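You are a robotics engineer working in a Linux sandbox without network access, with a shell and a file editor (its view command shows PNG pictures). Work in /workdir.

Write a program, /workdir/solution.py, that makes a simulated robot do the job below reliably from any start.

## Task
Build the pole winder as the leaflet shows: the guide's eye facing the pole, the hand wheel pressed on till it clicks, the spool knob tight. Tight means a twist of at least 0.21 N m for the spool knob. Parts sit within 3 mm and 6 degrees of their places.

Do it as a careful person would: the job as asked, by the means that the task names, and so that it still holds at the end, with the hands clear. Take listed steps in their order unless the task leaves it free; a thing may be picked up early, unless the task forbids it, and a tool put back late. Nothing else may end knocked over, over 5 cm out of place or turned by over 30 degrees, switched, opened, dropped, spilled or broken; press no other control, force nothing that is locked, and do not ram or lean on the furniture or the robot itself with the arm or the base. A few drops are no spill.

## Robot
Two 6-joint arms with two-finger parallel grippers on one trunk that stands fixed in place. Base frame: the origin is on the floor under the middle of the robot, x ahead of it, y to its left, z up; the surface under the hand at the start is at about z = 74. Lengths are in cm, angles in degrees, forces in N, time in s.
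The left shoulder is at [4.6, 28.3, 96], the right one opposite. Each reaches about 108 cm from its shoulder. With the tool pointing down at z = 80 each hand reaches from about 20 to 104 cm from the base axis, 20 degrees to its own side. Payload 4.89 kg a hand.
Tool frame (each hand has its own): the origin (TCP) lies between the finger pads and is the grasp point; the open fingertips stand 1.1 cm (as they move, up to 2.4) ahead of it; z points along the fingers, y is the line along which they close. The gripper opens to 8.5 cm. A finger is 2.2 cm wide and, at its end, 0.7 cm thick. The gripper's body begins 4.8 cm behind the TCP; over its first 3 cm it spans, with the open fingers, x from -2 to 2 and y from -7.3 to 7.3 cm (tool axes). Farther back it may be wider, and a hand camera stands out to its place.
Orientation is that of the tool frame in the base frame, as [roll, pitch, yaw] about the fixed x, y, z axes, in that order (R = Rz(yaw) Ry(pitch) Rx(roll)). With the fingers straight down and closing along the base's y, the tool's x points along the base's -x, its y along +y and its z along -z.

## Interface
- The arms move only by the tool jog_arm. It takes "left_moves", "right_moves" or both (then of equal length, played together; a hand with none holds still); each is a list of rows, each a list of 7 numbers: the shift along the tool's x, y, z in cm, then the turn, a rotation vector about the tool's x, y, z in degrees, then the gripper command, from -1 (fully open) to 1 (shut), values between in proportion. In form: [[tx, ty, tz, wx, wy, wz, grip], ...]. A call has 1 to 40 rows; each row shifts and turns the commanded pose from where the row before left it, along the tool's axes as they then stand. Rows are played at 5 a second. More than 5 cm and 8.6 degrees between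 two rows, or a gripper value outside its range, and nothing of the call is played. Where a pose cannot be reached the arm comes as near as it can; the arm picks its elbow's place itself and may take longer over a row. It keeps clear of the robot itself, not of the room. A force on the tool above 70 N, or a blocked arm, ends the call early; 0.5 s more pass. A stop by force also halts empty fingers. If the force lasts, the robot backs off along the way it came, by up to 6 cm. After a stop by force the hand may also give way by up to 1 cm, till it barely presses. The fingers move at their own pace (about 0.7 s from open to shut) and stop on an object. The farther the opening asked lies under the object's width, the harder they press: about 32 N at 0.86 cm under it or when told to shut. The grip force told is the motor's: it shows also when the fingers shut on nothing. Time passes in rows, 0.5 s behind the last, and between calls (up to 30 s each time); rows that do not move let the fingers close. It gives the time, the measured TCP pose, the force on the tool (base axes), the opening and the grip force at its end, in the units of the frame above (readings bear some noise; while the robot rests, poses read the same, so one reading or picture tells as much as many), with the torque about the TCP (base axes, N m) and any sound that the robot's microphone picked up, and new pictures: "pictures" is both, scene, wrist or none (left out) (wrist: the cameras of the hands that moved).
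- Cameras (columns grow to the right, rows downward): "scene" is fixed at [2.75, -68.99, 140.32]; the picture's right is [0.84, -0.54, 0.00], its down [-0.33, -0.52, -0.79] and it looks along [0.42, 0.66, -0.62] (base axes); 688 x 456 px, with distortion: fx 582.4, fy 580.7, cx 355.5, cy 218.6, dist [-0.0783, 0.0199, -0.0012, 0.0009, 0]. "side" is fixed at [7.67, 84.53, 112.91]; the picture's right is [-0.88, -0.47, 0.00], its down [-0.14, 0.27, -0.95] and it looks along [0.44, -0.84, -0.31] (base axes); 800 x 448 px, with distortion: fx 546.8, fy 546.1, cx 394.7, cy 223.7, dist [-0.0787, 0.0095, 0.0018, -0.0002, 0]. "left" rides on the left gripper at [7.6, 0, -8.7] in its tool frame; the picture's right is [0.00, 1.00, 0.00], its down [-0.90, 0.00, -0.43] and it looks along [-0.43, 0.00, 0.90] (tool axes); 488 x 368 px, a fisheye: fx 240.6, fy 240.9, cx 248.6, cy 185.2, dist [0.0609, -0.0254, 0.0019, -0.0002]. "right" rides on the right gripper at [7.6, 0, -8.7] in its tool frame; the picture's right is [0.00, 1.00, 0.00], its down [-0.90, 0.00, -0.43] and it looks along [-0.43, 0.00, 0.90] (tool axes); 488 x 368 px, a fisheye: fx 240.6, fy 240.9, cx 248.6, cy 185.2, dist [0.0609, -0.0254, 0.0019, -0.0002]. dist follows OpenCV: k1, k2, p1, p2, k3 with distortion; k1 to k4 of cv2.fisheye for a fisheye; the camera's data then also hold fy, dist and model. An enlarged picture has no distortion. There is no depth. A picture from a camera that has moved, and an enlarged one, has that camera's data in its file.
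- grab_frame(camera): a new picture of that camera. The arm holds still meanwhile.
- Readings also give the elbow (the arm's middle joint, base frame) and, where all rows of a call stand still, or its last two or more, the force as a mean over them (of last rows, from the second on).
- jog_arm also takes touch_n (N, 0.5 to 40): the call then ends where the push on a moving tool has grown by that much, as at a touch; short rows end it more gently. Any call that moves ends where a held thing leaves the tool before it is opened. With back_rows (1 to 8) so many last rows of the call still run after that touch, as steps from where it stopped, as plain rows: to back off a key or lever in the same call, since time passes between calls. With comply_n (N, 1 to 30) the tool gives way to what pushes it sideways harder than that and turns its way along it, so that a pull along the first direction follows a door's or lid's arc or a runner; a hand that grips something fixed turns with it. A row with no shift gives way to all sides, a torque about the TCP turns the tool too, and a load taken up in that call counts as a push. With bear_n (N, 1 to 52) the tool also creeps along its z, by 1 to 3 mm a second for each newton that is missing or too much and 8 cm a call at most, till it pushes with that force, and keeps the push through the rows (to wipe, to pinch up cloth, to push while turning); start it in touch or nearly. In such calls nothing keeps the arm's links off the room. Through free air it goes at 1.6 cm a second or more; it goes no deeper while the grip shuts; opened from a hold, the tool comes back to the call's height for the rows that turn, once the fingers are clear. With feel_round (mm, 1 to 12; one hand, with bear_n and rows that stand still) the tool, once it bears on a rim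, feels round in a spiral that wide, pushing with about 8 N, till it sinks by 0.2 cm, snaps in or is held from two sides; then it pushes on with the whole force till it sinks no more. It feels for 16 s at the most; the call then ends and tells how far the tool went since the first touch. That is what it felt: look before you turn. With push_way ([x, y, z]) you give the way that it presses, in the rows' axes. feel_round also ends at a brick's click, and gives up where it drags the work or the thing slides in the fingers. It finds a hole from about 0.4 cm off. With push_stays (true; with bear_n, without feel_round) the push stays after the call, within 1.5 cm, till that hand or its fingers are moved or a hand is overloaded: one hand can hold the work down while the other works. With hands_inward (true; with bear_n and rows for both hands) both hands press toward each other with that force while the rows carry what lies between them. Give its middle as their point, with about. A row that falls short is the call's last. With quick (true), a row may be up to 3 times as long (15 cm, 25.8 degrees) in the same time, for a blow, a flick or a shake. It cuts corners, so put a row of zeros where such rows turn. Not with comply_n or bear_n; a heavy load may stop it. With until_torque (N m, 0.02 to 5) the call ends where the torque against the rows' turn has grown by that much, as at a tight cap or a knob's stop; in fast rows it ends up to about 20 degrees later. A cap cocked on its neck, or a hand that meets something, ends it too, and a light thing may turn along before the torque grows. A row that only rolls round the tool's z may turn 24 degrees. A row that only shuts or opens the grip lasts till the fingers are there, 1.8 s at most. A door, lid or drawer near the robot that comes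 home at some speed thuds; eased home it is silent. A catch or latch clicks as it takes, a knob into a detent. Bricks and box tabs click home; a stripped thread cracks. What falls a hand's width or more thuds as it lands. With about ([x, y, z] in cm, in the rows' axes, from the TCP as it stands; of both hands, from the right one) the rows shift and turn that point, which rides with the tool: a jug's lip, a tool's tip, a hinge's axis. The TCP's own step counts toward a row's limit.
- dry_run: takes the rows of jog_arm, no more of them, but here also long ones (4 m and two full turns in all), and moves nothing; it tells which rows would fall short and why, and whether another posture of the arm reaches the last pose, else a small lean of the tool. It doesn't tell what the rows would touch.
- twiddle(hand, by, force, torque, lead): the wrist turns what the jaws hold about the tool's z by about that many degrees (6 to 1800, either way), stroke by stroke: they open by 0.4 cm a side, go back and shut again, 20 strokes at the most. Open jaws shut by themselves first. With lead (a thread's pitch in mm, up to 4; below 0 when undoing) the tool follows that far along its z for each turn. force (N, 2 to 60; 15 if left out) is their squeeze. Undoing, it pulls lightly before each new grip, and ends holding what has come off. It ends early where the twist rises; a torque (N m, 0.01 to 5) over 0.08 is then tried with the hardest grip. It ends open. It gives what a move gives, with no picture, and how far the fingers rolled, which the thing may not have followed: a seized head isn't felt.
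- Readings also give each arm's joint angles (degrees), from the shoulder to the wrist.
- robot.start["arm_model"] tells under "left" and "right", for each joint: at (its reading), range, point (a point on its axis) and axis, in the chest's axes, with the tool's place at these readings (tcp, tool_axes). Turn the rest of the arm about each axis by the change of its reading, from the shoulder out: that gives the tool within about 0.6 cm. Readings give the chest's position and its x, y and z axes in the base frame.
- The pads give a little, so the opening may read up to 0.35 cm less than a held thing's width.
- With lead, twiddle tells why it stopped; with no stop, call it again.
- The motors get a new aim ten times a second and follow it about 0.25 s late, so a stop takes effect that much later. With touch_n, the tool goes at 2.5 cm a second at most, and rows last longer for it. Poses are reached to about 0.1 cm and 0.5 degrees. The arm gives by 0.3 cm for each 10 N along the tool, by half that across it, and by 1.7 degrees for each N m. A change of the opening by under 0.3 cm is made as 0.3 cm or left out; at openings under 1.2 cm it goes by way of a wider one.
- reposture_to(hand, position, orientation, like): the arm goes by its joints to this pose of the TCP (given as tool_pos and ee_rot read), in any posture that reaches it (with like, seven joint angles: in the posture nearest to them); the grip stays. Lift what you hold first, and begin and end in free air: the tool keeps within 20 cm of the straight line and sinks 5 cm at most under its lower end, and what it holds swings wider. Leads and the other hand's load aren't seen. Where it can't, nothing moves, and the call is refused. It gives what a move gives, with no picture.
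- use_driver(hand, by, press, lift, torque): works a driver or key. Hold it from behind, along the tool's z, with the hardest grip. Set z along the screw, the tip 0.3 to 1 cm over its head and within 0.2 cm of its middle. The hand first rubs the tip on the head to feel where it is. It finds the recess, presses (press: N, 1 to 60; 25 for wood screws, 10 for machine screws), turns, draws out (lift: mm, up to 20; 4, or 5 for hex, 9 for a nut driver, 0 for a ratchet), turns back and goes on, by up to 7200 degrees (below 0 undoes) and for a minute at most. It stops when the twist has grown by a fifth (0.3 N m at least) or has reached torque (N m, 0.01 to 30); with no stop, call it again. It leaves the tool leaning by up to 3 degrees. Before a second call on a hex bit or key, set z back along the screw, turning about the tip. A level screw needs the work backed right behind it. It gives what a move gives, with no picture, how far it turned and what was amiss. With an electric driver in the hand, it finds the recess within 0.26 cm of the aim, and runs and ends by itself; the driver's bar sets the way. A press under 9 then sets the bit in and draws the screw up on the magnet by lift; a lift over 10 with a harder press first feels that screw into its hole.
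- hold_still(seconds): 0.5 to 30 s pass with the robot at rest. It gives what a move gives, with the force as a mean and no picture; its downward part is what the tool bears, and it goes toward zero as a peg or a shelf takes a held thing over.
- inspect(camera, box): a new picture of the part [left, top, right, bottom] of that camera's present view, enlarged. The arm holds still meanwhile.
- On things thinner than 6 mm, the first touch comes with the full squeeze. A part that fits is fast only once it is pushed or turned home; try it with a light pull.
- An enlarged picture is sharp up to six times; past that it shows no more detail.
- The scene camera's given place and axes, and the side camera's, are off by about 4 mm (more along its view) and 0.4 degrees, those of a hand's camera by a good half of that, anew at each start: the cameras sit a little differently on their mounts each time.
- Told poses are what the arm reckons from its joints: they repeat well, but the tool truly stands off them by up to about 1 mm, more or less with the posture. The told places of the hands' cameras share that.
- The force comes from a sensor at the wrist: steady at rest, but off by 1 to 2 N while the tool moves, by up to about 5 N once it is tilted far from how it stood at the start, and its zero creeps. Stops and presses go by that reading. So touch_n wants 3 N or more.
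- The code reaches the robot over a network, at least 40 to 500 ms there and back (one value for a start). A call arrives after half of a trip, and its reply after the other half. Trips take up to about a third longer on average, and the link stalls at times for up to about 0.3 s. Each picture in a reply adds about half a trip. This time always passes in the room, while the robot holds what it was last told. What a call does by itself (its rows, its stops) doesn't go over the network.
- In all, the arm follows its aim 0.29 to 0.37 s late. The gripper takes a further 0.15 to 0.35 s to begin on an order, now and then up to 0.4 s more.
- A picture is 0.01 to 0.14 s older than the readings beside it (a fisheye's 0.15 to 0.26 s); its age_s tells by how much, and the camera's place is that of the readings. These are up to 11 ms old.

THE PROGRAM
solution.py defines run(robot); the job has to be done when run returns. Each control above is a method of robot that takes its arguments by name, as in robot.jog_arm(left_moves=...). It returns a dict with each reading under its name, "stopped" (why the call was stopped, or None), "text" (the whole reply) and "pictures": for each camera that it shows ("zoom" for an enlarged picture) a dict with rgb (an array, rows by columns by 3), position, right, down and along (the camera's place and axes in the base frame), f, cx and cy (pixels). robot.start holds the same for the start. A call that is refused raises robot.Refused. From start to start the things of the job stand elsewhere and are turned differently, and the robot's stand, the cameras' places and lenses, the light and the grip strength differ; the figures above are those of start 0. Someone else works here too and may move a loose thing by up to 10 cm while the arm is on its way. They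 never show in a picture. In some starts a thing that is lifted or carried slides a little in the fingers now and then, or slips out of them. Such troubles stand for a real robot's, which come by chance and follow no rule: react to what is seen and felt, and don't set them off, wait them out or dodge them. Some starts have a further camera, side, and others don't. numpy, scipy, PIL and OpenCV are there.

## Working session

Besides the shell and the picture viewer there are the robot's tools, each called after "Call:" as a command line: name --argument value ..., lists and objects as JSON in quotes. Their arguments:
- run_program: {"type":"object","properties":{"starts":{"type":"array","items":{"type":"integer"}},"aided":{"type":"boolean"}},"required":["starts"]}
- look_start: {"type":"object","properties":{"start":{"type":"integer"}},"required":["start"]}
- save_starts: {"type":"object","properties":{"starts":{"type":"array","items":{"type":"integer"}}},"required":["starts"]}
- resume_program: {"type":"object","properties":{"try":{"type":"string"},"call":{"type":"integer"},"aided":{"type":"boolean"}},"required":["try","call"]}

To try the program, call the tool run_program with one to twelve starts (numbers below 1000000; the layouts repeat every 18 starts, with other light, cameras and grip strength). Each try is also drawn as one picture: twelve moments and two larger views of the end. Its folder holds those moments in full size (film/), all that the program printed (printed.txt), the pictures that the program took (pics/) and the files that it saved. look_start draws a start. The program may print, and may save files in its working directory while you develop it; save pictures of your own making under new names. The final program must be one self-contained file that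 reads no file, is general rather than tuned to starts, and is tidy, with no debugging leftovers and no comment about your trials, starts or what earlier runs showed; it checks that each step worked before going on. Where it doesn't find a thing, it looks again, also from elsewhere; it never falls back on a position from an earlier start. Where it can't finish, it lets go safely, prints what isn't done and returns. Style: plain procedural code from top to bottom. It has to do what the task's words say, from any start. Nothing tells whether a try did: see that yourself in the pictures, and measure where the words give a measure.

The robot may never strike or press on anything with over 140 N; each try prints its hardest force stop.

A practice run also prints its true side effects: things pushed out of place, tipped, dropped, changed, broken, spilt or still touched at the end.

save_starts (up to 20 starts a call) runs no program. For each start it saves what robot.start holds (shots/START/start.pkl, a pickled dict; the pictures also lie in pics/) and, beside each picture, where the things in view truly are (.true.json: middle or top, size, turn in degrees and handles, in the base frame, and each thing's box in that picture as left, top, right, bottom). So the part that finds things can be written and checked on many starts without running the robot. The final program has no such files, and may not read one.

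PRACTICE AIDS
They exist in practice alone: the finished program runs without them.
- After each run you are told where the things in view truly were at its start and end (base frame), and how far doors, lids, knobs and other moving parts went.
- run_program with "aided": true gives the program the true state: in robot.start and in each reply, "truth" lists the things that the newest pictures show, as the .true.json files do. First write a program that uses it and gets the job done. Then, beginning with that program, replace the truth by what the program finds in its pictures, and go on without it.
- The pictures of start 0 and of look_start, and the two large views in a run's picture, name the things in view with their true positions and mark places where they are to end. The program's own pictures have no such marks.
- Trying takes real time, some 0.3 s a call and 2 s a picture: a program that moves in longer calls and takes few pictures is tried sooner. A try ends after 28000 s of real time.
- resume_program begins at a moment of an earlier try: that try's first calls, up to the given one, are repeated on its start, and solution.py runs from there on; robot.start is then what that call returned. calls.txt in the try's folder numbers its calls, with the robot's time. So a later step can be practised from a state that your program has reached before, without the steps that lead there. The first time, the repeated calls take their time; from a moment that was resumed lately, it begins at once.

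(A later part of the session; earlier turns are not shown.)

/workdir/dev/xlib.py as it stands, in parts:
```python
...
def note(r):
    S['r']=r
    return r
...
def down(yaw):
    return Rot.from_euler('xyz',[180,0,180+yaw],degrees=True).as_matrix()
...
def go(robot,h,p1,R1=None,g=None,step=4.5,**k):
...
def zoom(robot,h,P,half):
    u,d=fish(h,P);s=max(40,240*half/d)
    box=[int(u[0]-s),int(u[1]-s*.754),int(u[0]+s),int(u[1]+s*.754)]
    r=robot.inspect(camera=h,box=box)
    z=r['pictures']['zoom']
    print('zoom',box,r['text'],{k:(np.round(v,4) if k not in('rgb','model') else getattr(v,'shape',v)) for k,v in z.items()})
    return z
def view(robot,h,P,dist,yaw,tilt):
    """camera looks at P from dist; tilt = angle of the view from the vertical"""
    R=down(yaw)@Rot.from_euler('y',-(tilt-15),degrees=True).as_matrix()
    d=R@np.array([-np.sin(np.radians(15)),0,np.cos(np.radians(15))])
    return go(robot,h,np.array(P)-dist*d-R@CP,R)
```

Call:
run_program --starts '[0]' --aided true

```text
start 0: the program ran to its end; ended at 33 s after 26 calls; force stops 0; side effects: none; picture: runs/004_start0/film.png
truly, at the start (base frame, cm): winder base middle [47.5, 1.0, 79.8], turned -90.0 degrees; drip pan middle [62.3, -6.7, 75.9], turned 93.0 degrees; upright middle [58.0, -21.0, 80.3], turned 170.0 degrees; bearing middle [48.8, -18.3, 76.0], turned 115.0 degrees; keeper middle [41.5, -20.0, 75.6], turned -90.0 degrees; upright middle [44.3, -28.9, 80.3], turned -99.0 degrees; bearing middle [49.3, -34.4, 76.0], turned 42.0 degrees; keeper middle [53.5, -40.1, 75.6], turned -109.0 degrees; wrapped pole middle [60.8, 27.3, 77.9], turned 0.0 degrees; felt brake pad middle [42.0, 38.1, 75.4], turned -136.0 degrees; twine spool middle [52.0,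 31.2, 77.6], turned 59.0 degrees; twine guide middle [48.5, 23.5, 79.3], turned -90.0 degrees; hand wheel middle [41.5, -36.0, 76.3], turned -90.0 degrees; spool knob middle [53.4, 40.9, 75.7], turned -128.0 degrees; pole rest middle [60.5, 28.0, 75.7], turned -90.0 degrees; winder leaflet middle [80.0, -7.2, 87.3], turned -96.0 degrees
truly, at the end (base frame, cm): winder base middle [47.5, 1.0, 79.8], turned -90.0 degrees; drip pan middle [62.3, -6.7, 75.9], turned 93.0 degrees; upright middle [58.0, -21.0, 80.3], turned 170.0 degrees; bearing middle [48.8, -18.3, 76.0], turned 115.0 degrees; keeper middle [41.5, -20.0, 75.6], turned -90.0 degrees; upright middle [44.3, -28.9, 80.3], turned -99.0 degrees; bearing middle [49.3, -34.4, 76.0], turned 42.0 degrees; keeper middle [53.5, -40.1, 75.6], turned -109.0 degrees; wrapped pole middle [60.8, 27.3, 77.9], turned 0.0 degrees; felt brake pad middle [42.0, 38.1, 75.4], turned -136.0 degrees; twine spool middle [52.0, 31.2, 77.6], turned 59.0 degrees; twine guide middle [48.5, 23.5, 79.3], turned -90.0 degrees; hand wheel middle [41.5, -36.0, 76.3], turned -90.0 degrees; spool knob middle [53.4, 40.9, 75.7], turned -128.0 degrees; pole rest middle [60.5, 28.0, 75.7], turned -90.0 degrees; winder leaflet middle [80.0, -7.2, 87.3], turned -96.0 degrees
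44 ,  0.6703, -0.7008]), 'f': np.float64(1416.2), 'cx': np.float64(247.5), 'cy': np.float64(514.3), 'age_s': np.float64(0.237), 'rgb': (488, 488, 3)}
right go [ 46.59 -36.    92.63] err [-0.01 -0.03  0.02] [ 0.05 -0.   -0.19] t 28.1 F [-0.8, -0.7, -0.5] [-9.2, 2.5, 0.0, 118.0, 105.7, 92.4, -9.1]
zoom [209, 111, 289, 171] 5.89 times; it has an f, cx and cy of its own {'position': array([ 41.55, -35.92, 103.05]), 'right': array([-0.0037,  1.    , -0.0018]), 'down': array([0.9831, 0.0039, 0.1828]), 'along': array([ 0.1828, -0.0011, -0.9831]), 'f': np.float64(1418.3), 'cx': np.float64(241.2), 'cy': np.float64(511.8), 'age_s': np.float64(0.223), 'rgb': (488, 488, 3)}
right go [ 34.41 -36.    96.  ] err [ 0.03 -0.02 -0.07] [ 0.07 -0.1   0.19] t 30.0 F [-0.5, 0.5, 0.2] [-23.0, -47.7, 0.0, 151.2, 122.1, 82.3, -21.6]
zoom [208, 110, 288, 171] 5.89 times; it has an f, cx and cy of its own {'position': array([ 24.33, -35.85, 101.58]), 'right': array([ 0.0025,  1.    , -0.0012]), 'down': array([ 0.7007, -0.0009,  0.7134]), 'along': array([ 0.7134, -0.0027, -0.7007]), 'f': np.float64(1416.2), 'cx': np.float64(247.5), 'cy': np.float64(514.3), 'age_s': np.float64(0.215), 'rgb': (488, 488, 3)}
right go [ 39.08 -42.66  96.  ] err [0.   0.04 0.05] [-0.   -0.2  -0.28] t 32.6 F [-1.6, 0.8, -0.4] [-40.9, -25.0, 0.0, 136.7, 104.2, 71.2, -112.4]
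zoom [208, 109, 288, 170] 5.89 times; it has an f, cx and cy of its own {'position': array([ 35.68, -52.06, 101.61]), 'right': array([-0.9408,  0.3388, -0.0032]), 'down': array([0.2351, 0.6595, 0.714 ]), 'along': array([ 0.244 ,  0.6711, -0.7001]), 'f': np.float64(1416.2), 'cx': np.float64(247.5), 'cy': np.float64(520.6), 'age_s': np.float64(0.219), 'rgb': (488, 488, 3)}
time: 32.6
left_tool_pos: [67.71, 22.07, 104.8]
left_ee_rot: [180.0, 0.0, -179.8]
left_wrist_force: [-0.1, 0.2, 0.0]
left_moment: [-0.05, -0.03, -0.01]
left_width: 8.53
left_gripper_force: 0.1
left_joint angles: [6.0, 20.5, 0.0, 79.5, 100.0, 90.0, 6.1]
left_elbow: [20.69, 39.81, 135.82]
right_tool_pos: [39.08, -42.62, 96.05]
right_ee_rot: [-179.9, 20.2, -109.7]
right_wrist_force: [-1.6, 0.8, -0.4]
right_moment: [-0.08, -0.23, -0.09]
right_width: 8.53
right_gripper_force: 0.0
right_joint angles: [-40.9, -25.0, 0.0, 136.7, 104.2, 71.2, -112.4]
right_elbow: [-7.11, -29.73, 134.51]
right joints allow a turn about the tool's z of: [280.0, -60.0]
chest position: [-0.04, -0.0, 96.0]
chest axes: [[1.0, 0.0, 0.0001], [0.0, 1.0, -0.0001], [-0.0001, 0.0001, 1.0]]
29.88546895980835
```

```bash
cd /workdir; cat > dev/mont.py <<'EOF'
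import sys,cv2,glob,numpy as np
def mont(files,out,cols=3,size=None):
    I=[cv2.imread(f) for f in files]
    if size: I=[cv2.resize(i,(size,int(i.shape[0]*size/i.shape[1])),interpolation=cv2.INTER_AREA if size<i.shape[1] else cv2.INTER_CUBIC) for i in I]
    H=max(i.shape[0] for i in I);W=max(i.shape[1] for i in I)
    rows=(len(I)+cols-1)//cols
    M=np.zeros((rows*H,cols*W,3),np.uint8)
    for k,(i,f) in enumerate(zip(I,files)):
        i=i.copy();cv2.putText(i,f.split('/')[-1][:-4],(3,14),0,.45,(0,255,255),1)
        M[k//cols*H:k//cols*H+i.shape[0],k%cols*W:k%cols*W+i.shape[1]]=i
    cv2.imwrite(out,M)
if __name__=='__main__':
    mont(sys.argv[3:],'/tmp/m.png',int(sys.argv[1]),int(sys.argv[2]))
EOF
python3 dev/mont.py 3 0 runs/004_start0/pics/*zoom.png; grep -v '^zoom' runs/004_start0/printed.txt | head -20; head -c 600 runs/004_start0/calls.txt
```

```text
right go [ 50 -25 104] err [-0.05 -0.08  0.01] [ 0.1 -0.1  0. ] t 1.5 F [-0.5, -0.6, -0.4] [4.7, -3.7, 0.0, 108.8, 105.2, 90.2, 4.6]
taken dict_keys(['stopped', 'text', 'taken', 'truth', 'pictures'])
right go [ 63.09 -21.    96.63] err [0.12 0.02 0.09] [-0.07  0.1  -0.1 ] t 4.1 F [-0.3, -0.6, -0.6] [6.7, 25.7, 0.0, 81.6, 92.3, 88.1, 6.4]
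right go [ 53.2  -21.   100.72] err [-0.01  0.16 -0.12] [ 0.2 -0.  -0. ] t 6.8 F [-0.9, 0.4, 0.5] [11.0, -2.4, 0.0, 120.5, 137.8, 93.9, 10.4]
right go [ 56.36 -25.51 100.72] err [-0.01 -0.05 -0.01] [ 0.07 -0.2   0.19] t 10.3 F [-1.5, 0.4, -0.8] [-5.9, 0.8, 0.0, 113.3, 119.2, 70.4, -74.8]
right go [ 53.89 -18.3   91.63] err [-0.1  -0.04  0.07] [ 0.15  0.2  -0.19] t 13.1 F [-0.2, -0.9, -0.2] [10.6, 18.5, 0.0, 100.0, 103.5, 87.4, 10.0]
right go [ 41.71 -18.3   95.  ] err [ 0.   -0.01 -0.03] [-0.2 -0.3 -0. ] t 15.0 F [-0.7, 0.5, -0.1] [19.1, -9.9, 0.0, 136.8, 146.3, 96.3, 18.0]
right go [ 46.38 -24.96  95.  ] err [-0.08  0.08 -0.07] [0.  0.3 0. ] t 17.6 F [-1.5, 0.4, -0.7] [-6.1, -9.1, 0.0, 131.6, 127.5, 70.9, -75.3]
right go [ 46.59 -20.    91.63] err [ 0.01 -0.05  0.03] [-0.25  0.1   0.19] t 20.5 F [-0.3, -0.9, -0.3] [10.0, 9.2, 0.0, 112.1, 106.5, 87.2, 9.9]
right go [ 34.41 -20.    95.  ] err [-0.02 -0.04  0.01] [-0.03 -0.2  -0.09] t 22.3 F [-0.3, 0.5, 0.4] [20.8, -22.4, 0.0, 144.5, 141.2, 97.0, 19.5]
right go [ 39.08 -26.66  95.  ] err [-0.01  0.04 -0.03] [-0.03 -0.    0.19] t 25.1 F [-1.2, 0.5, -0.8] [-11.4, -23.2, 0.0, 140.3, 120.3, 70.2, -80.6]
right go [ 46.59 -36.    92.63] err [-0.01 -0.03  0.02] [ 0.05 -0.   -0.19] t 28.1 F [-0.8, -0.7, -0.5] [-9.2, 2.5, 0.0, 118.0, 105.7, 92.4, -9.1]
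right go [ 34.41 -36.    96.  ] err [ 0.03 -0.02 -0.07] [ 0.07 -0.1   0.19] t 30.0 F [-0.5, 0.5, 0.2] [-23.0, -47.7, 0.0, 151.2, 122.1, 82.3, -21.6]
right go [ 39.08 -42.66  96.  ] err [0.   0.04 0.05] [-0.   -0.2  -0.28] t 32.6 F [-1.6, 0.8, -0.4] [-40.9, -25.0, 0.0, 136.7, 104.2, 71.2, -112.4]
time: 32.6
left_tool_pos: [67.71, 22.07, 104.8]
left_ee_rot: [180.0, 0.0, -179.8]
left_wrist_force: [-0.1, 0.2, 0.0]
left_moment: [-0.05, -0.03, -0.01]
left_width: 8.53
1 1.5 s jog_arm
2 1.6 s grab_frame
3 4.1 s jog_arm
4 4.2 s inspect
5 6.8 s jog_arm
6 6.9 s inspect
7 10.3 s jog_arm
8 10.4 s inspect
9 13.1 s jog_arm
10 13.2 s inspect
11 15.0 s jog_arm
12 15.1 s inspect
13 17.6 s jog_arm
14 17.8 s inspect
15 20.5 s jog_arm
16 20.6 s inspect
17 22.3 s jog_arm
18 22.4 s inspect
19 25.1 s jog_arm
20 25.2 s inspect
21 28.1 s jog_arm
22 28.2 s inspect
23 30.0 s jog_arm
24 30.1 s inspect
25 32.6 s jog_arm
26 32.7 s inspect
```

View /tmp/m.png

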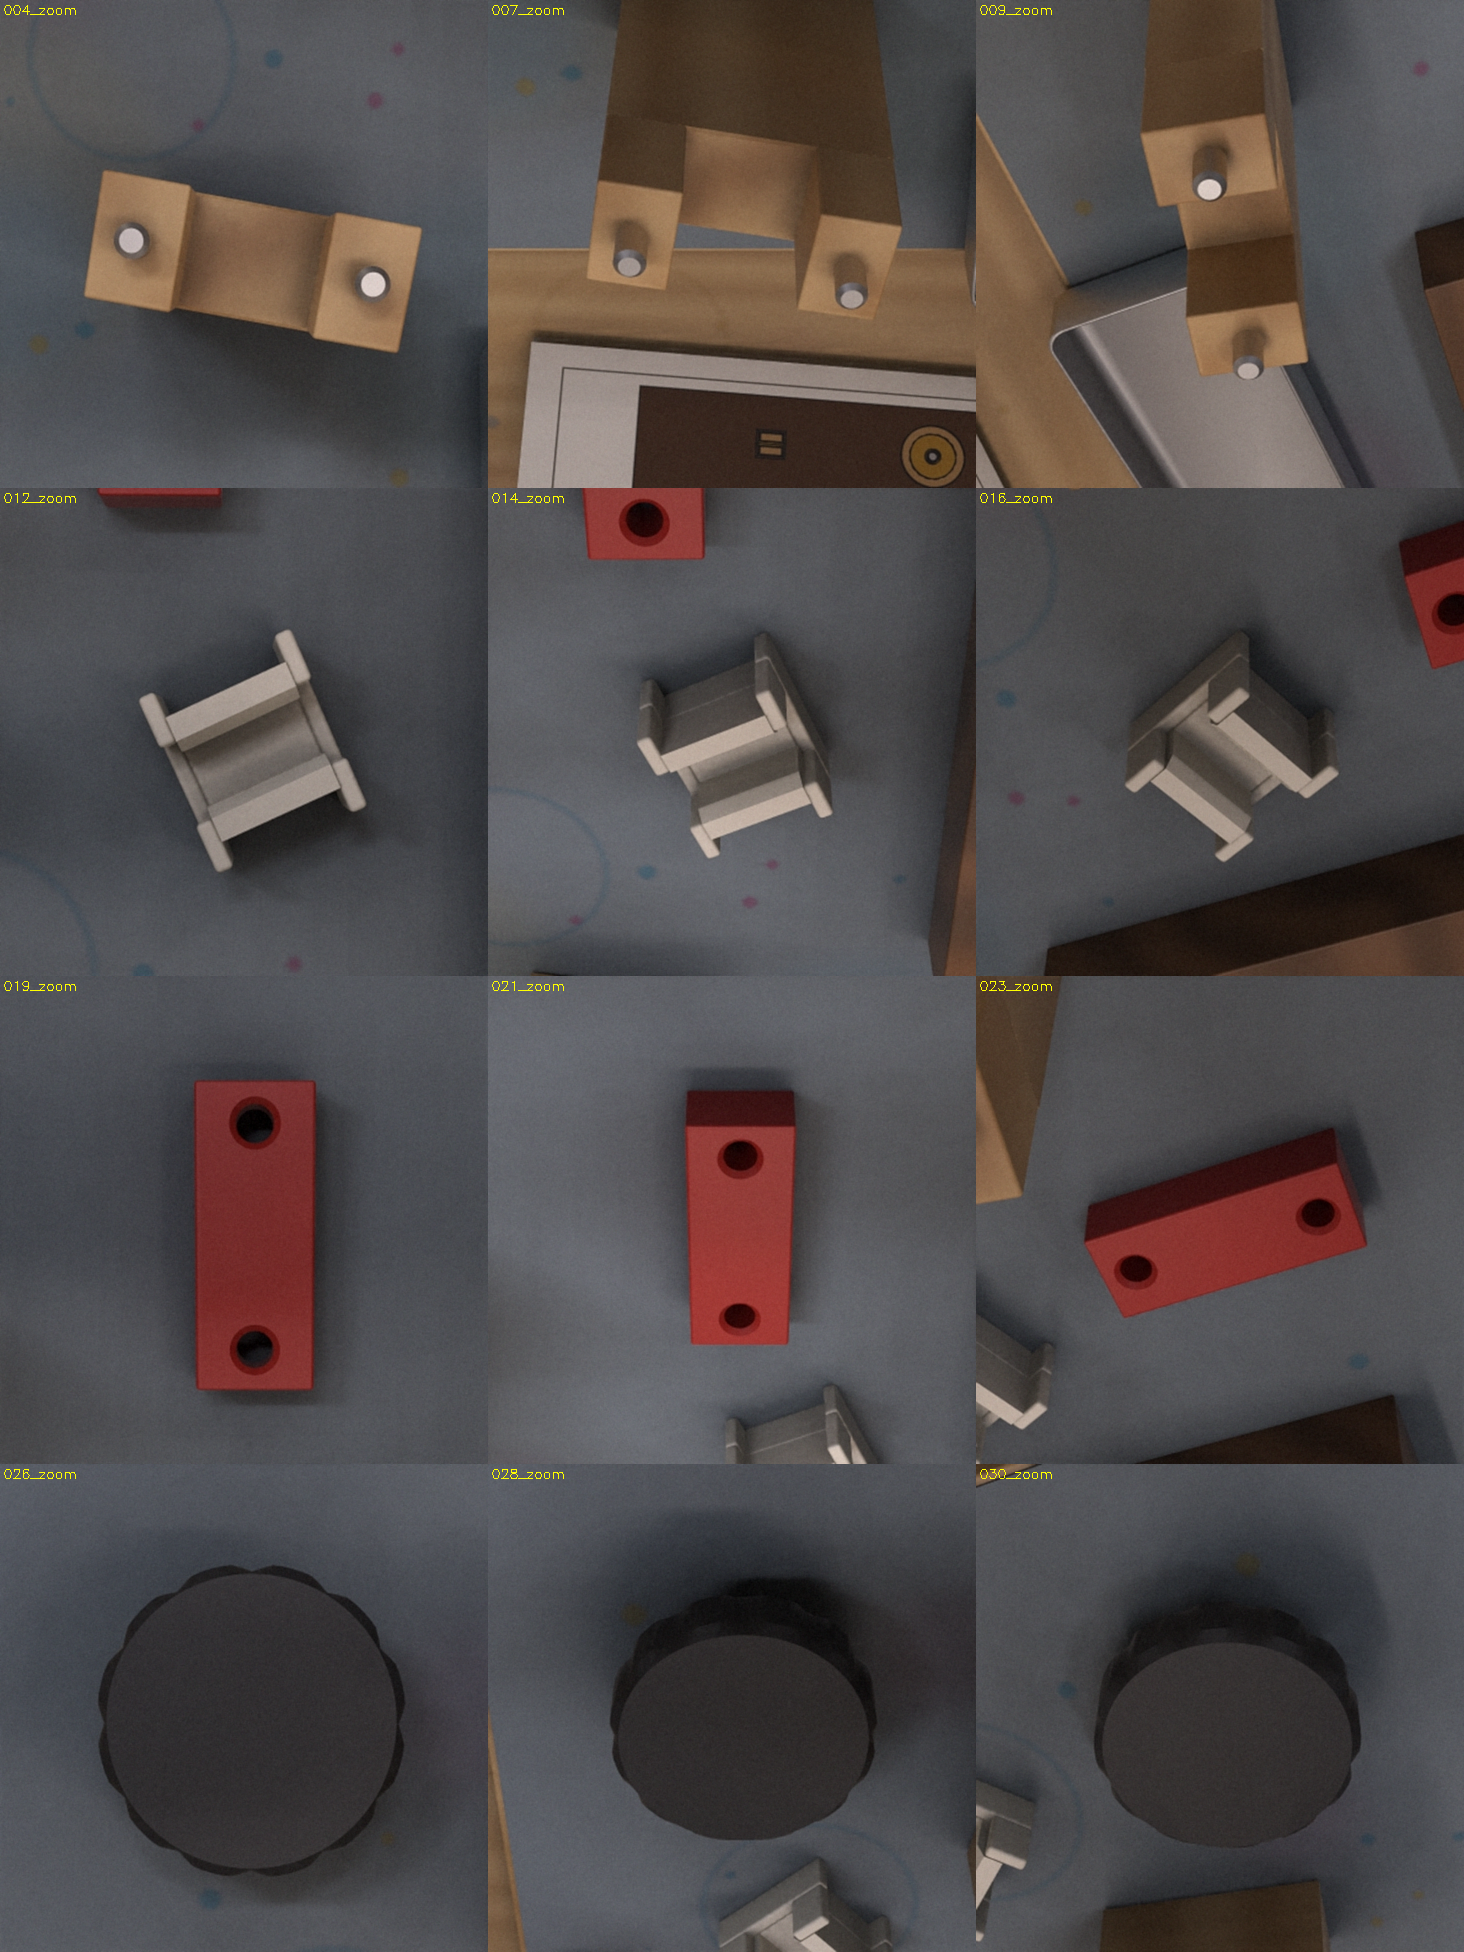

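```bash
cd /workdir; cat > dev/e2.py <<'EOF'
def run(robot):
    note(robot.start)
    h='left'
    go(robot,h,[50,20,104],down(0))
    view(robot,h,[47.5,1,77.5],32,0,0)
    zoom(robot,h,[47.5,1,77.5],15)
    zoom(robot,h,[50,-10,77.5],5)
    zoom(robot,h,[50,12,77.5],5)
    zoom(robot,h,[43,-3,77.5],3)
    view(robot,h,[47.5,1,77.5],32,-70,35)
    zoom(robot,h,[47.5,1,77.5],12)
    zoom(robot,h,[43,8,81],5)
    view(robot,h,[60.8,15,77.9],26,0,0)
    zoom(robot,h,[60.8,15,77.9],4)
    view(robot,h,[60.8,15,77.9],30,60,35)
    zoom(robot,h,[60.8,15,77.9],4)
    view(robot,h,[60.8,39.5,77.9],26,0,0)
    zoom(robot,h,[60.8,39.5,77.9],4)
    zoom(robot,h,[53.4,40.9,76],3)
    zoom(robot,h,[52,31.2,79],3)
    view(robot,h,[48.5,23.5,81],28,0,40)
    zoom(robot,h,[48.5,23.5,80],4)
    view(robot,h,[48.5,23.5,81],28,-80,40)
    zoom(robot,h,[48.5,23.5,80],4)
    zoom(robot,h,[52,31.2,78],4)
    view(robot,h,[42,38.1,75.4],28,-80,20)
    zoom(robot,h,[42,38.1,75.4],4)
    zoom(robot,h,[53.4,40.9,76],3)
    r=robot.inspect(camera='side',box=[180,260,320,340])
    r=robot.inspect(camera='side',box=[210,280,350,390])
    r=robot.inspect(camera='side',box=[430,170,560,243])
    r=robot.inspect(camera='side',box=[270,240,400,320])
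EOF
cat dev/xlib.py dev/e2.py > solution.py
```

```text
(no output)
```

Call:
run_program --starts '[0]'

```text
start 0: the program ran to its end; ended at 23 s after 29 calls; force stops 0; side effects: none; picture: runs/005_start0/film.png
truly, at the start (base frame, cm): winder base middle [47.5, 1.0, 79.8], turned -90.0 degrees; drip pan middle [62.3, -6.7, 75.9], turned 93.0 degrees; upright middle [58.0, -21.0, 80.3], turned 170.0 degrees; bearing middle [48.8, -18.3, 76.0], turned 115.0 degrees; keeper middle [41.5, -20.0, 75.6], turned -90.0 degrees; upright middle [44.3, -28.9, 80.3], turned -99.0 degrees; bearing middle [49.3, -34.4, 76.0], turned 42.0 degrees; keeper middle [53.5, -40.1, 75.6], turned -109.0 degrees; wrapped pole middle [60.8, 27.3, 77.9], turned 0.0 degrees; felt brake pad middle [42.0, 38.1, 75.4], turned -136.0 degrees; twine spool middle [52.0, 31.2, 77.6], turned 59.0 degrees; twine guide middle [48.5, 23.5, 79.3], turned -90.0 degrees; hand wheel middle [41.5, -36.0, 76.3], turned -90.0 degrees; spool knob middle [53.4, 40.9, 75.7], turned -128.0 degrees; pole rest middle [60.5, 28.0, 75.7], turned -90.0 degrees; winder leaflet middle [80.0, -7.2, 87.3], turned -96.0 degrees
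truly, at the end (base frame, cm): winder base middle [47.5, 1.0, 79.8], turned -90.0 degrees; drip pan middle [62.3, -6.7, 75.9], turned 93.0 degrees; upright middle [58.0, -21.0, 80.3], turned 170.0 degrees; bearing middle [48.8, -18.3, 76.0], turned 115.0 degrees; keeper middle [41.5, -20.0, 75.6], turned -90.0 degrees; upright middle [44.3, -28.9, 80.3], turned -99.0 degrees; bearing middle [49.3, -34.4, 76.0], turned 42.0 degrees; keeper middle [53.5, -40.1, 75.6], turned -109.0 degrees; wrapped pole middle [60.8, 27.3, 77.9], turned 0.0 degrees; felt brake pad middle [42.0, 38.1, 75.4], turned -136.0 degrees; twine spool middle [52.0, 31.2, 77.6], turned 59.0 degrees; twine guide middle [48.5, 23.5, 79.3], turned -90.0 degrees; hand wheel middle [41.5, -36.0, 76.3], turned -90.0 degrees; spool knob middle [53.4, 40.9, 75.7], turned -128.0 degrees; pole rest middle [60.5, 28.0, 75.7], turned -90.0 degrees; winder leaflet middle [80.0, -7.2, 87.3], turned -96.0 degrees
01]), 'along': array([ 1.78e-01,  6.00e-04, -9.84e-01]), 'f': np.float64(1108.2), 'cx': np.float64(674.7), 'cy': np.float64(904.6), 'age_s': np.float64(0.218), 'rgb': (488, 488, 3)}
left go [41.07 23.5  97.78] err [ 0.04 -0.08 -0.11] [-0.38  0.1  -0.18] t 17.5 F [-0.3, 0.1, -0.2] [11.5, -19.8, 0.0, 141.3, 145.9, 95.1, 10.6]
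zoom [208, 106, 288, 166] 5.87 times; it has an f, cx and cy of its own {'position': array([ 30.54,  23.39, 102.44]), 'right': array([-0.0048,  1.    ,  0.0025]), 'down': array([0.6381, 0.0011, 0.7699]), 'along': array([ 0.7699,  0.0053, -0.6381]), 'f': np.float64(1411.9), 'cx': np.float64(247.5), 'cy': np.float64(541.1), 'age_s': np.float64(0.211), 'rgb': (488, 488, 3)}
left go [47.21 30.82 97.78] err [ 0.01 -0.    0.  ] [-0.12 -0.2   0.18] t 20.5 F [-0.5, -1.3, 0.0] [-18.4, -11.0, 0.0, 127.3, 112.6, 65.0, -99.3]
zoom [208, 105, 288, 165] 5.87 times; it has an f, cx and cy of its own {'position': array([ 45.39,  41.26, 102.43]), 'right': array([0.9847, 0.1744, 0.0037]), 'down': array([ 0.1075, -0.6232,  0.7747]), 'along': array([ 0.1374, -0.7624, -0.6323]), 'f': np.float64(1411.9), 'cx': np.float64(247.5), 'cy': np.float64(547.3), 'age_s': np.float64(0.197), 'rgb': (488, 488, 3)}
zoom [252, 43, 332, 104] 5.25 times; it has an f, cx and cy of its own {'position': array([ 45.37,  41.25, 102.45]), 'right': array([0.9846, 0.1751, 0.004 ]), 'down': array([ 0.1078, -0.6233,  0.7745]), 'along': array([ 0.1381, -0.7621, -0.6325]), 'f': np.float64(1263.5), 'cx': np.float64(-18.6), 'cy': np.float64(894.9), 'age_s': np.float64(0.191), 'rgb': (488, 488, 3)}
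left go [41.78 39.33 93.71] err [0.08 0.01 0.08] [ 0.11 -0.3   0.1 ] t 22.1 F [0.2, -0.3, 0.3] [-21.5, -15.7, 0.0, 134.4, 117.6, 84.8, -101.7]
zoom [208, 109, 288, 170] 5.89 times; it has an f, cx and cy of its own {'position': array([ 40.44,  47.56, 101.79]), 'right': array([ 9.852e-01,  1.716e-01, -7.000e-04]), 'down': array([ 0.1478, -0.8464,  0.5117]), 'along': array([ 0.0873, -0.5042, -0.8592]), 'f': np.float64(1416.2), 'cx': np.float64(247.5), 'cy': np.float64(520.6), 'age_s': np.float64(0.214), 'rgb': (488, 488, 3)}
zoom [307, 107, 387, 167] 4.95 times; it has an f, cx and cy of its own {'position': array([ 40.47,  47.55, 101.78]), 'right': array([ 0.9852,  0.1716, -0.0012]), 'down': array([ 0.1482, -0.8471,  0.5104]), 'along': array([ 0.0867, -0.503 , -0.8599]), 'f': np.float64(1189.8), 'cx': np.float64(-294.4), 'cy': np.float64(510.4), 'age_s': np.float64(0.208), 'rgb': (488, 488, 3)}
```

```bash
cd /workdir; F=(runs/005_start0/pics/*zoom.png); python3 dev/mont.py 4 0 ${F[@]:0:16}; cp /tmp/m.png /tmp/ma.png;  python3 dev/mont.py 2 0 ${F[@]:16:4}
```

```text
(no output)
```

View /tmp/ma.png

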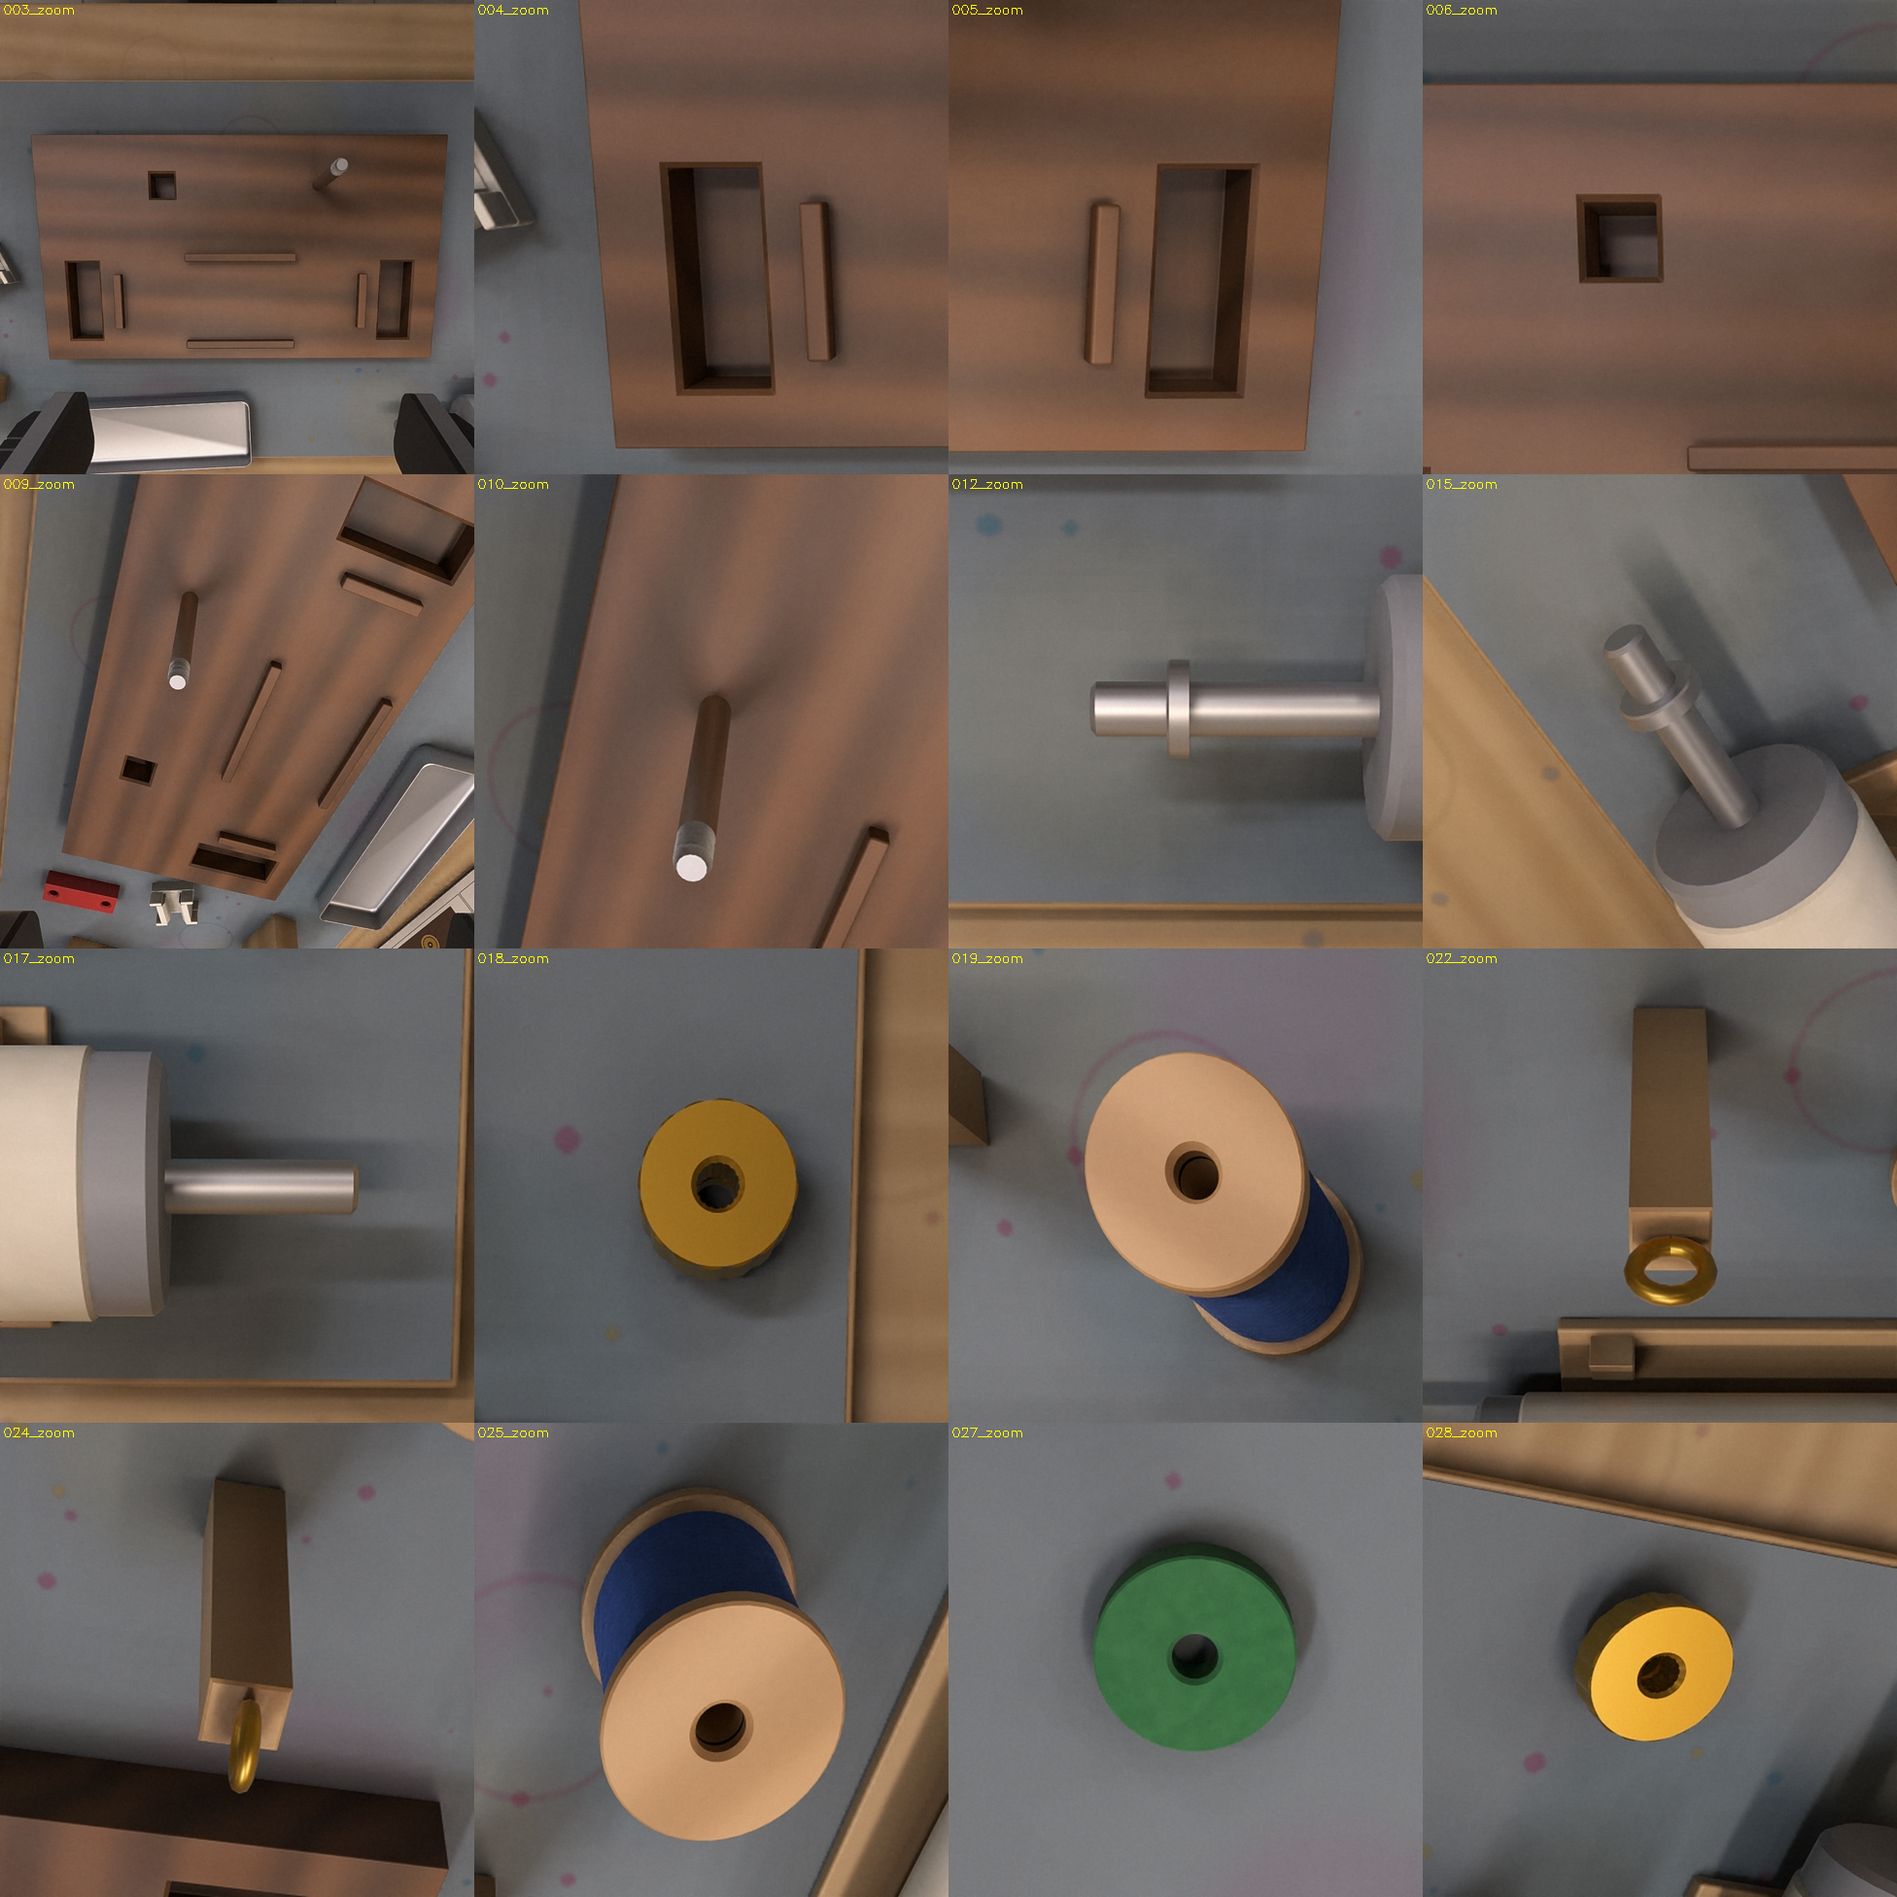

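View /tmp/m.png

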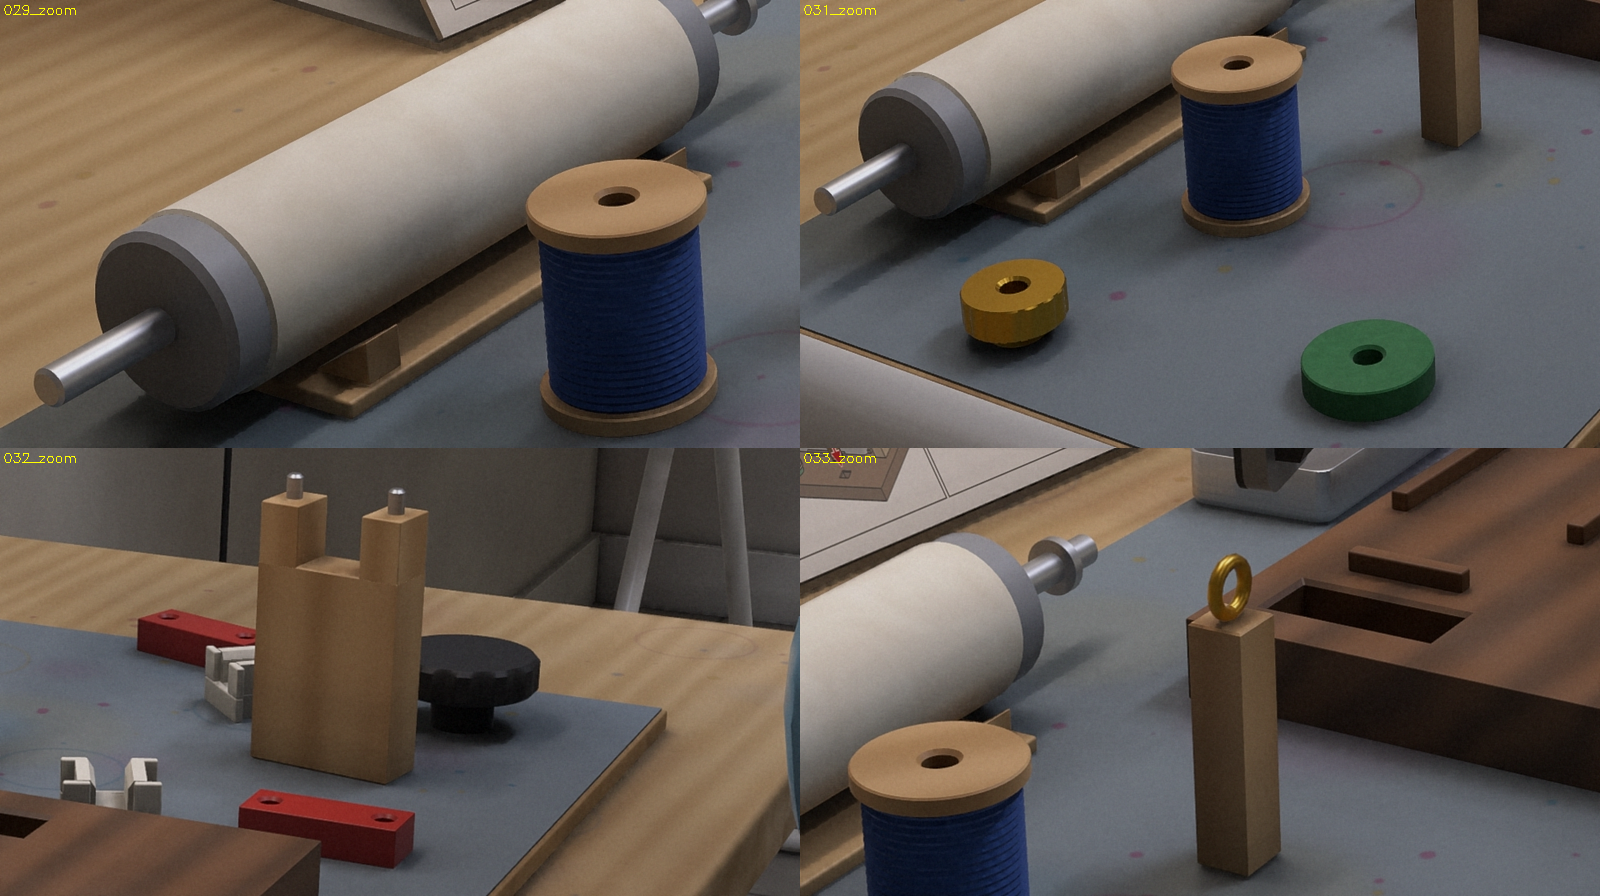

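```bash
cd /workdir
cat > dev/geo.py <<'EOF'
import numpy as np, cv2, json, glob
from scipy.spatial.transform import Rotation as Rot
from scipy.optimize import least_squares
def load(f):
    j=json.load(open(f[:-4]+'.json')); j['rgb']=cv2.imread(f)[...,::-1].copy()
    A=np.array([j['right'],j['down'],j['along']]).T
    u,_,vt=np.linalg.svd(A); T=np.eye(4);T[:3,:3]=u@vt;T[:3,3]=j['position'];j['T']=T
    return j
def proj(pic,P,T=None):
    T=pic['T'] if T is None else T
    v=(np.atleast_2d(P)-T[:3,3])@T[:3,:3]
    return v[:,:2]/v[:,2:]*pic['f']+[pic['cx'],pic['cy']]
def back(pic,uv,z):
    T=pic['T'];uv=np.atleast_2d(uv).astype(float)
    d=np.c_[(uv-[pic['cx'],pic['cy']])/pic['f'],np.ones(len(uv))]@T[:3,:3].T
    return T[:3,3]+d*((z-T[2,3])/d[:,2])[:,None]
def tri(obs):
    A=np.zeros((3,3));b=np.zeros(3)
    for pic,uv in obs:
        T=pic['T'];d=T[:3,:3]@np.array([(uv[0]-pic['cx'])/pic['f'],(uv[1]-pic['cy'])/pic['f'],1]);d/=np.linalg.norm(d)
        M=np.eye(3)-np.outer(d,d);A+=M;b+=M@T[:3,3]
    return np.linalg.solve(A,b)
EOF
cat > /tmp/a.py <<'EOF'
import sys;sys.path.insert(0,'dev')
from geo import *
np.set_printoptions(precision=2,suppress=True)
L=lambda n:load(f'runs/005_start0/pics/{n:03d}_zoom.png')
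R=lambda n:load(f'runs/004_start0/pics/{n:03d}_zoom.png')
k=1952/1932
def uv(x,y): return (x*k%488,y*k%488)
a,b=L(3),L(9)
loc=lambda P:np.c_[-(np.atleast_2d(P)[:,1]-1),np.atleast_2d(P)[:,0]-47.5,np.atleast_2d(P)[:,2]-74.9]
print('corner',loc(tri([(a,uv(32,138)),(b,uv(63,866))])),loc(tri([(a,uv(51,365)),(b,uv(281,916))])))
print('post top',loc(tri([(a,uv(348,167)),(b,uv(180,695))])))
for z in (77.3,77.5,77.7):
    print(z,loc(back(a,[uv(32,138),uv(456,138),uv(438,365),uv(51,365)],z)).ravel())
z=77.5
print('sock R',loc(back(L(4),[uv(672,165),uv(776,165),uv(790,402),uv(689,402),uv(627,456)],z)))
print('sock L',loc(back(L(5),[uv(1179,167),uv(1283,167),uv(1266,405),uv(1166,405),uv(1329,459)],z)))
print('guide',loc(back(L(6),[uv(1605,198),uv(1692,198),uv(1694,288),uv(1609,288),uv(1650,86)],z)))
print('rails',loc(back(a,[uv(188,259),uv(301,266),uv(191,347),uv(299,354),uv(116,280),uv(127,334),uv(365,279),uv(371,333)],z+.6)))
print('pole',back(L(12),[uv(1110,722),uv(1190,672),uv(1211,772),uv(1300,695),uv(1300,750),uv(1405,720),uv(1420,586),uv(1420,856)],77.9))
print('pole',back(L(17),[uv(364,1208),uv(168,1208),uv(250,1181),uv(250,1235),uv(160,1072),uv(160,1340),uv(93,1066),uv(93,1345)],77.9))
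EOF
python3 /tmp/a.py
```

```text
corner [[14.52 -8.02  2.2 ]] [[14.54  8.11  2.25]]
post top [[-5.61 -4.63  9.7 ]]
77.3 [ 14.47  -8.07   2.4  -14.6   -7.96   2.4  -14.57   8.09   2.4   14.53
   7.92   2.4 ]
77.5 [ 14.38  -8.02   2.6  -14.51  -7.91   2.6  -14.48   8.04   2.6   14.44
   7.87   2.6 ]
77.7 [ 14.29  -7.97   2.8  -14.42  -7.86   2.8  -14.39   7.99   2.8   14.35
   7.82   2.8 ]
sock R [[12.62  0.51  2.6 ]
 [10.06  0.52  2.6 ]
 [10.08  6.49  2.6 ]
 [12.66  6.47  2.6 ]
 [14.35  7.88  2.6 ]]
sock L [[-10.38   0.54   2.6 ]
 [-12.93   0.55   2.6 ]
 [-12.92   6.51   2.6 ]
 [-10.38   6.49   2.6 ]
 [-14.62   7.92   2.6 ]]
guide [[ 6.31 -5.69  2.6 ]
 [ 4.34 -5.68  2.6 ]
 [ 4.35 -3.72  2.6 ]
 [ 6.3  -3.72  2.6 ]
 [ 5.2  -8.07  2.6 ]]
rails [[ 3.93  0.13  3.2 ]
 [-4.    0.65  3.2 ]
 [ 3.9   6.43  3.2 ]
 [-3.97  7.    3.2 ]
 [ 9.06  1.57  3.2 ]
 [ 8.49  5.45  3.2 ]
 [-8.56  1.59  3.2 ]
 [-9.16  5.47  3.2 ]]
pole [[60.65 13.18 77.9 ]
 [59.76 14.63 77.9 ]
 [61.54 15.01 77.9 ]
 [60.16 16.61 77.9 ]
 [61.14 16.63 77.9 ]
 [60.6  18.52 77.9 ]
 [58.26 18.72 77.9 ]
 [63.06 18.86 77.9 ]]
pole [[60.76 41.74 77.9 ]
 [60.76 38.16 77.9 ]
 [60.28 39.66 77.9 ]
 [61.25 39.66 77.9 ]
 [58.36 38.04 77.9 ]
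 [63.17 37.99 77.9 ]
 [58.26 36.84 77.9 ]
 [63.26 36.74 77.9 ]]
```

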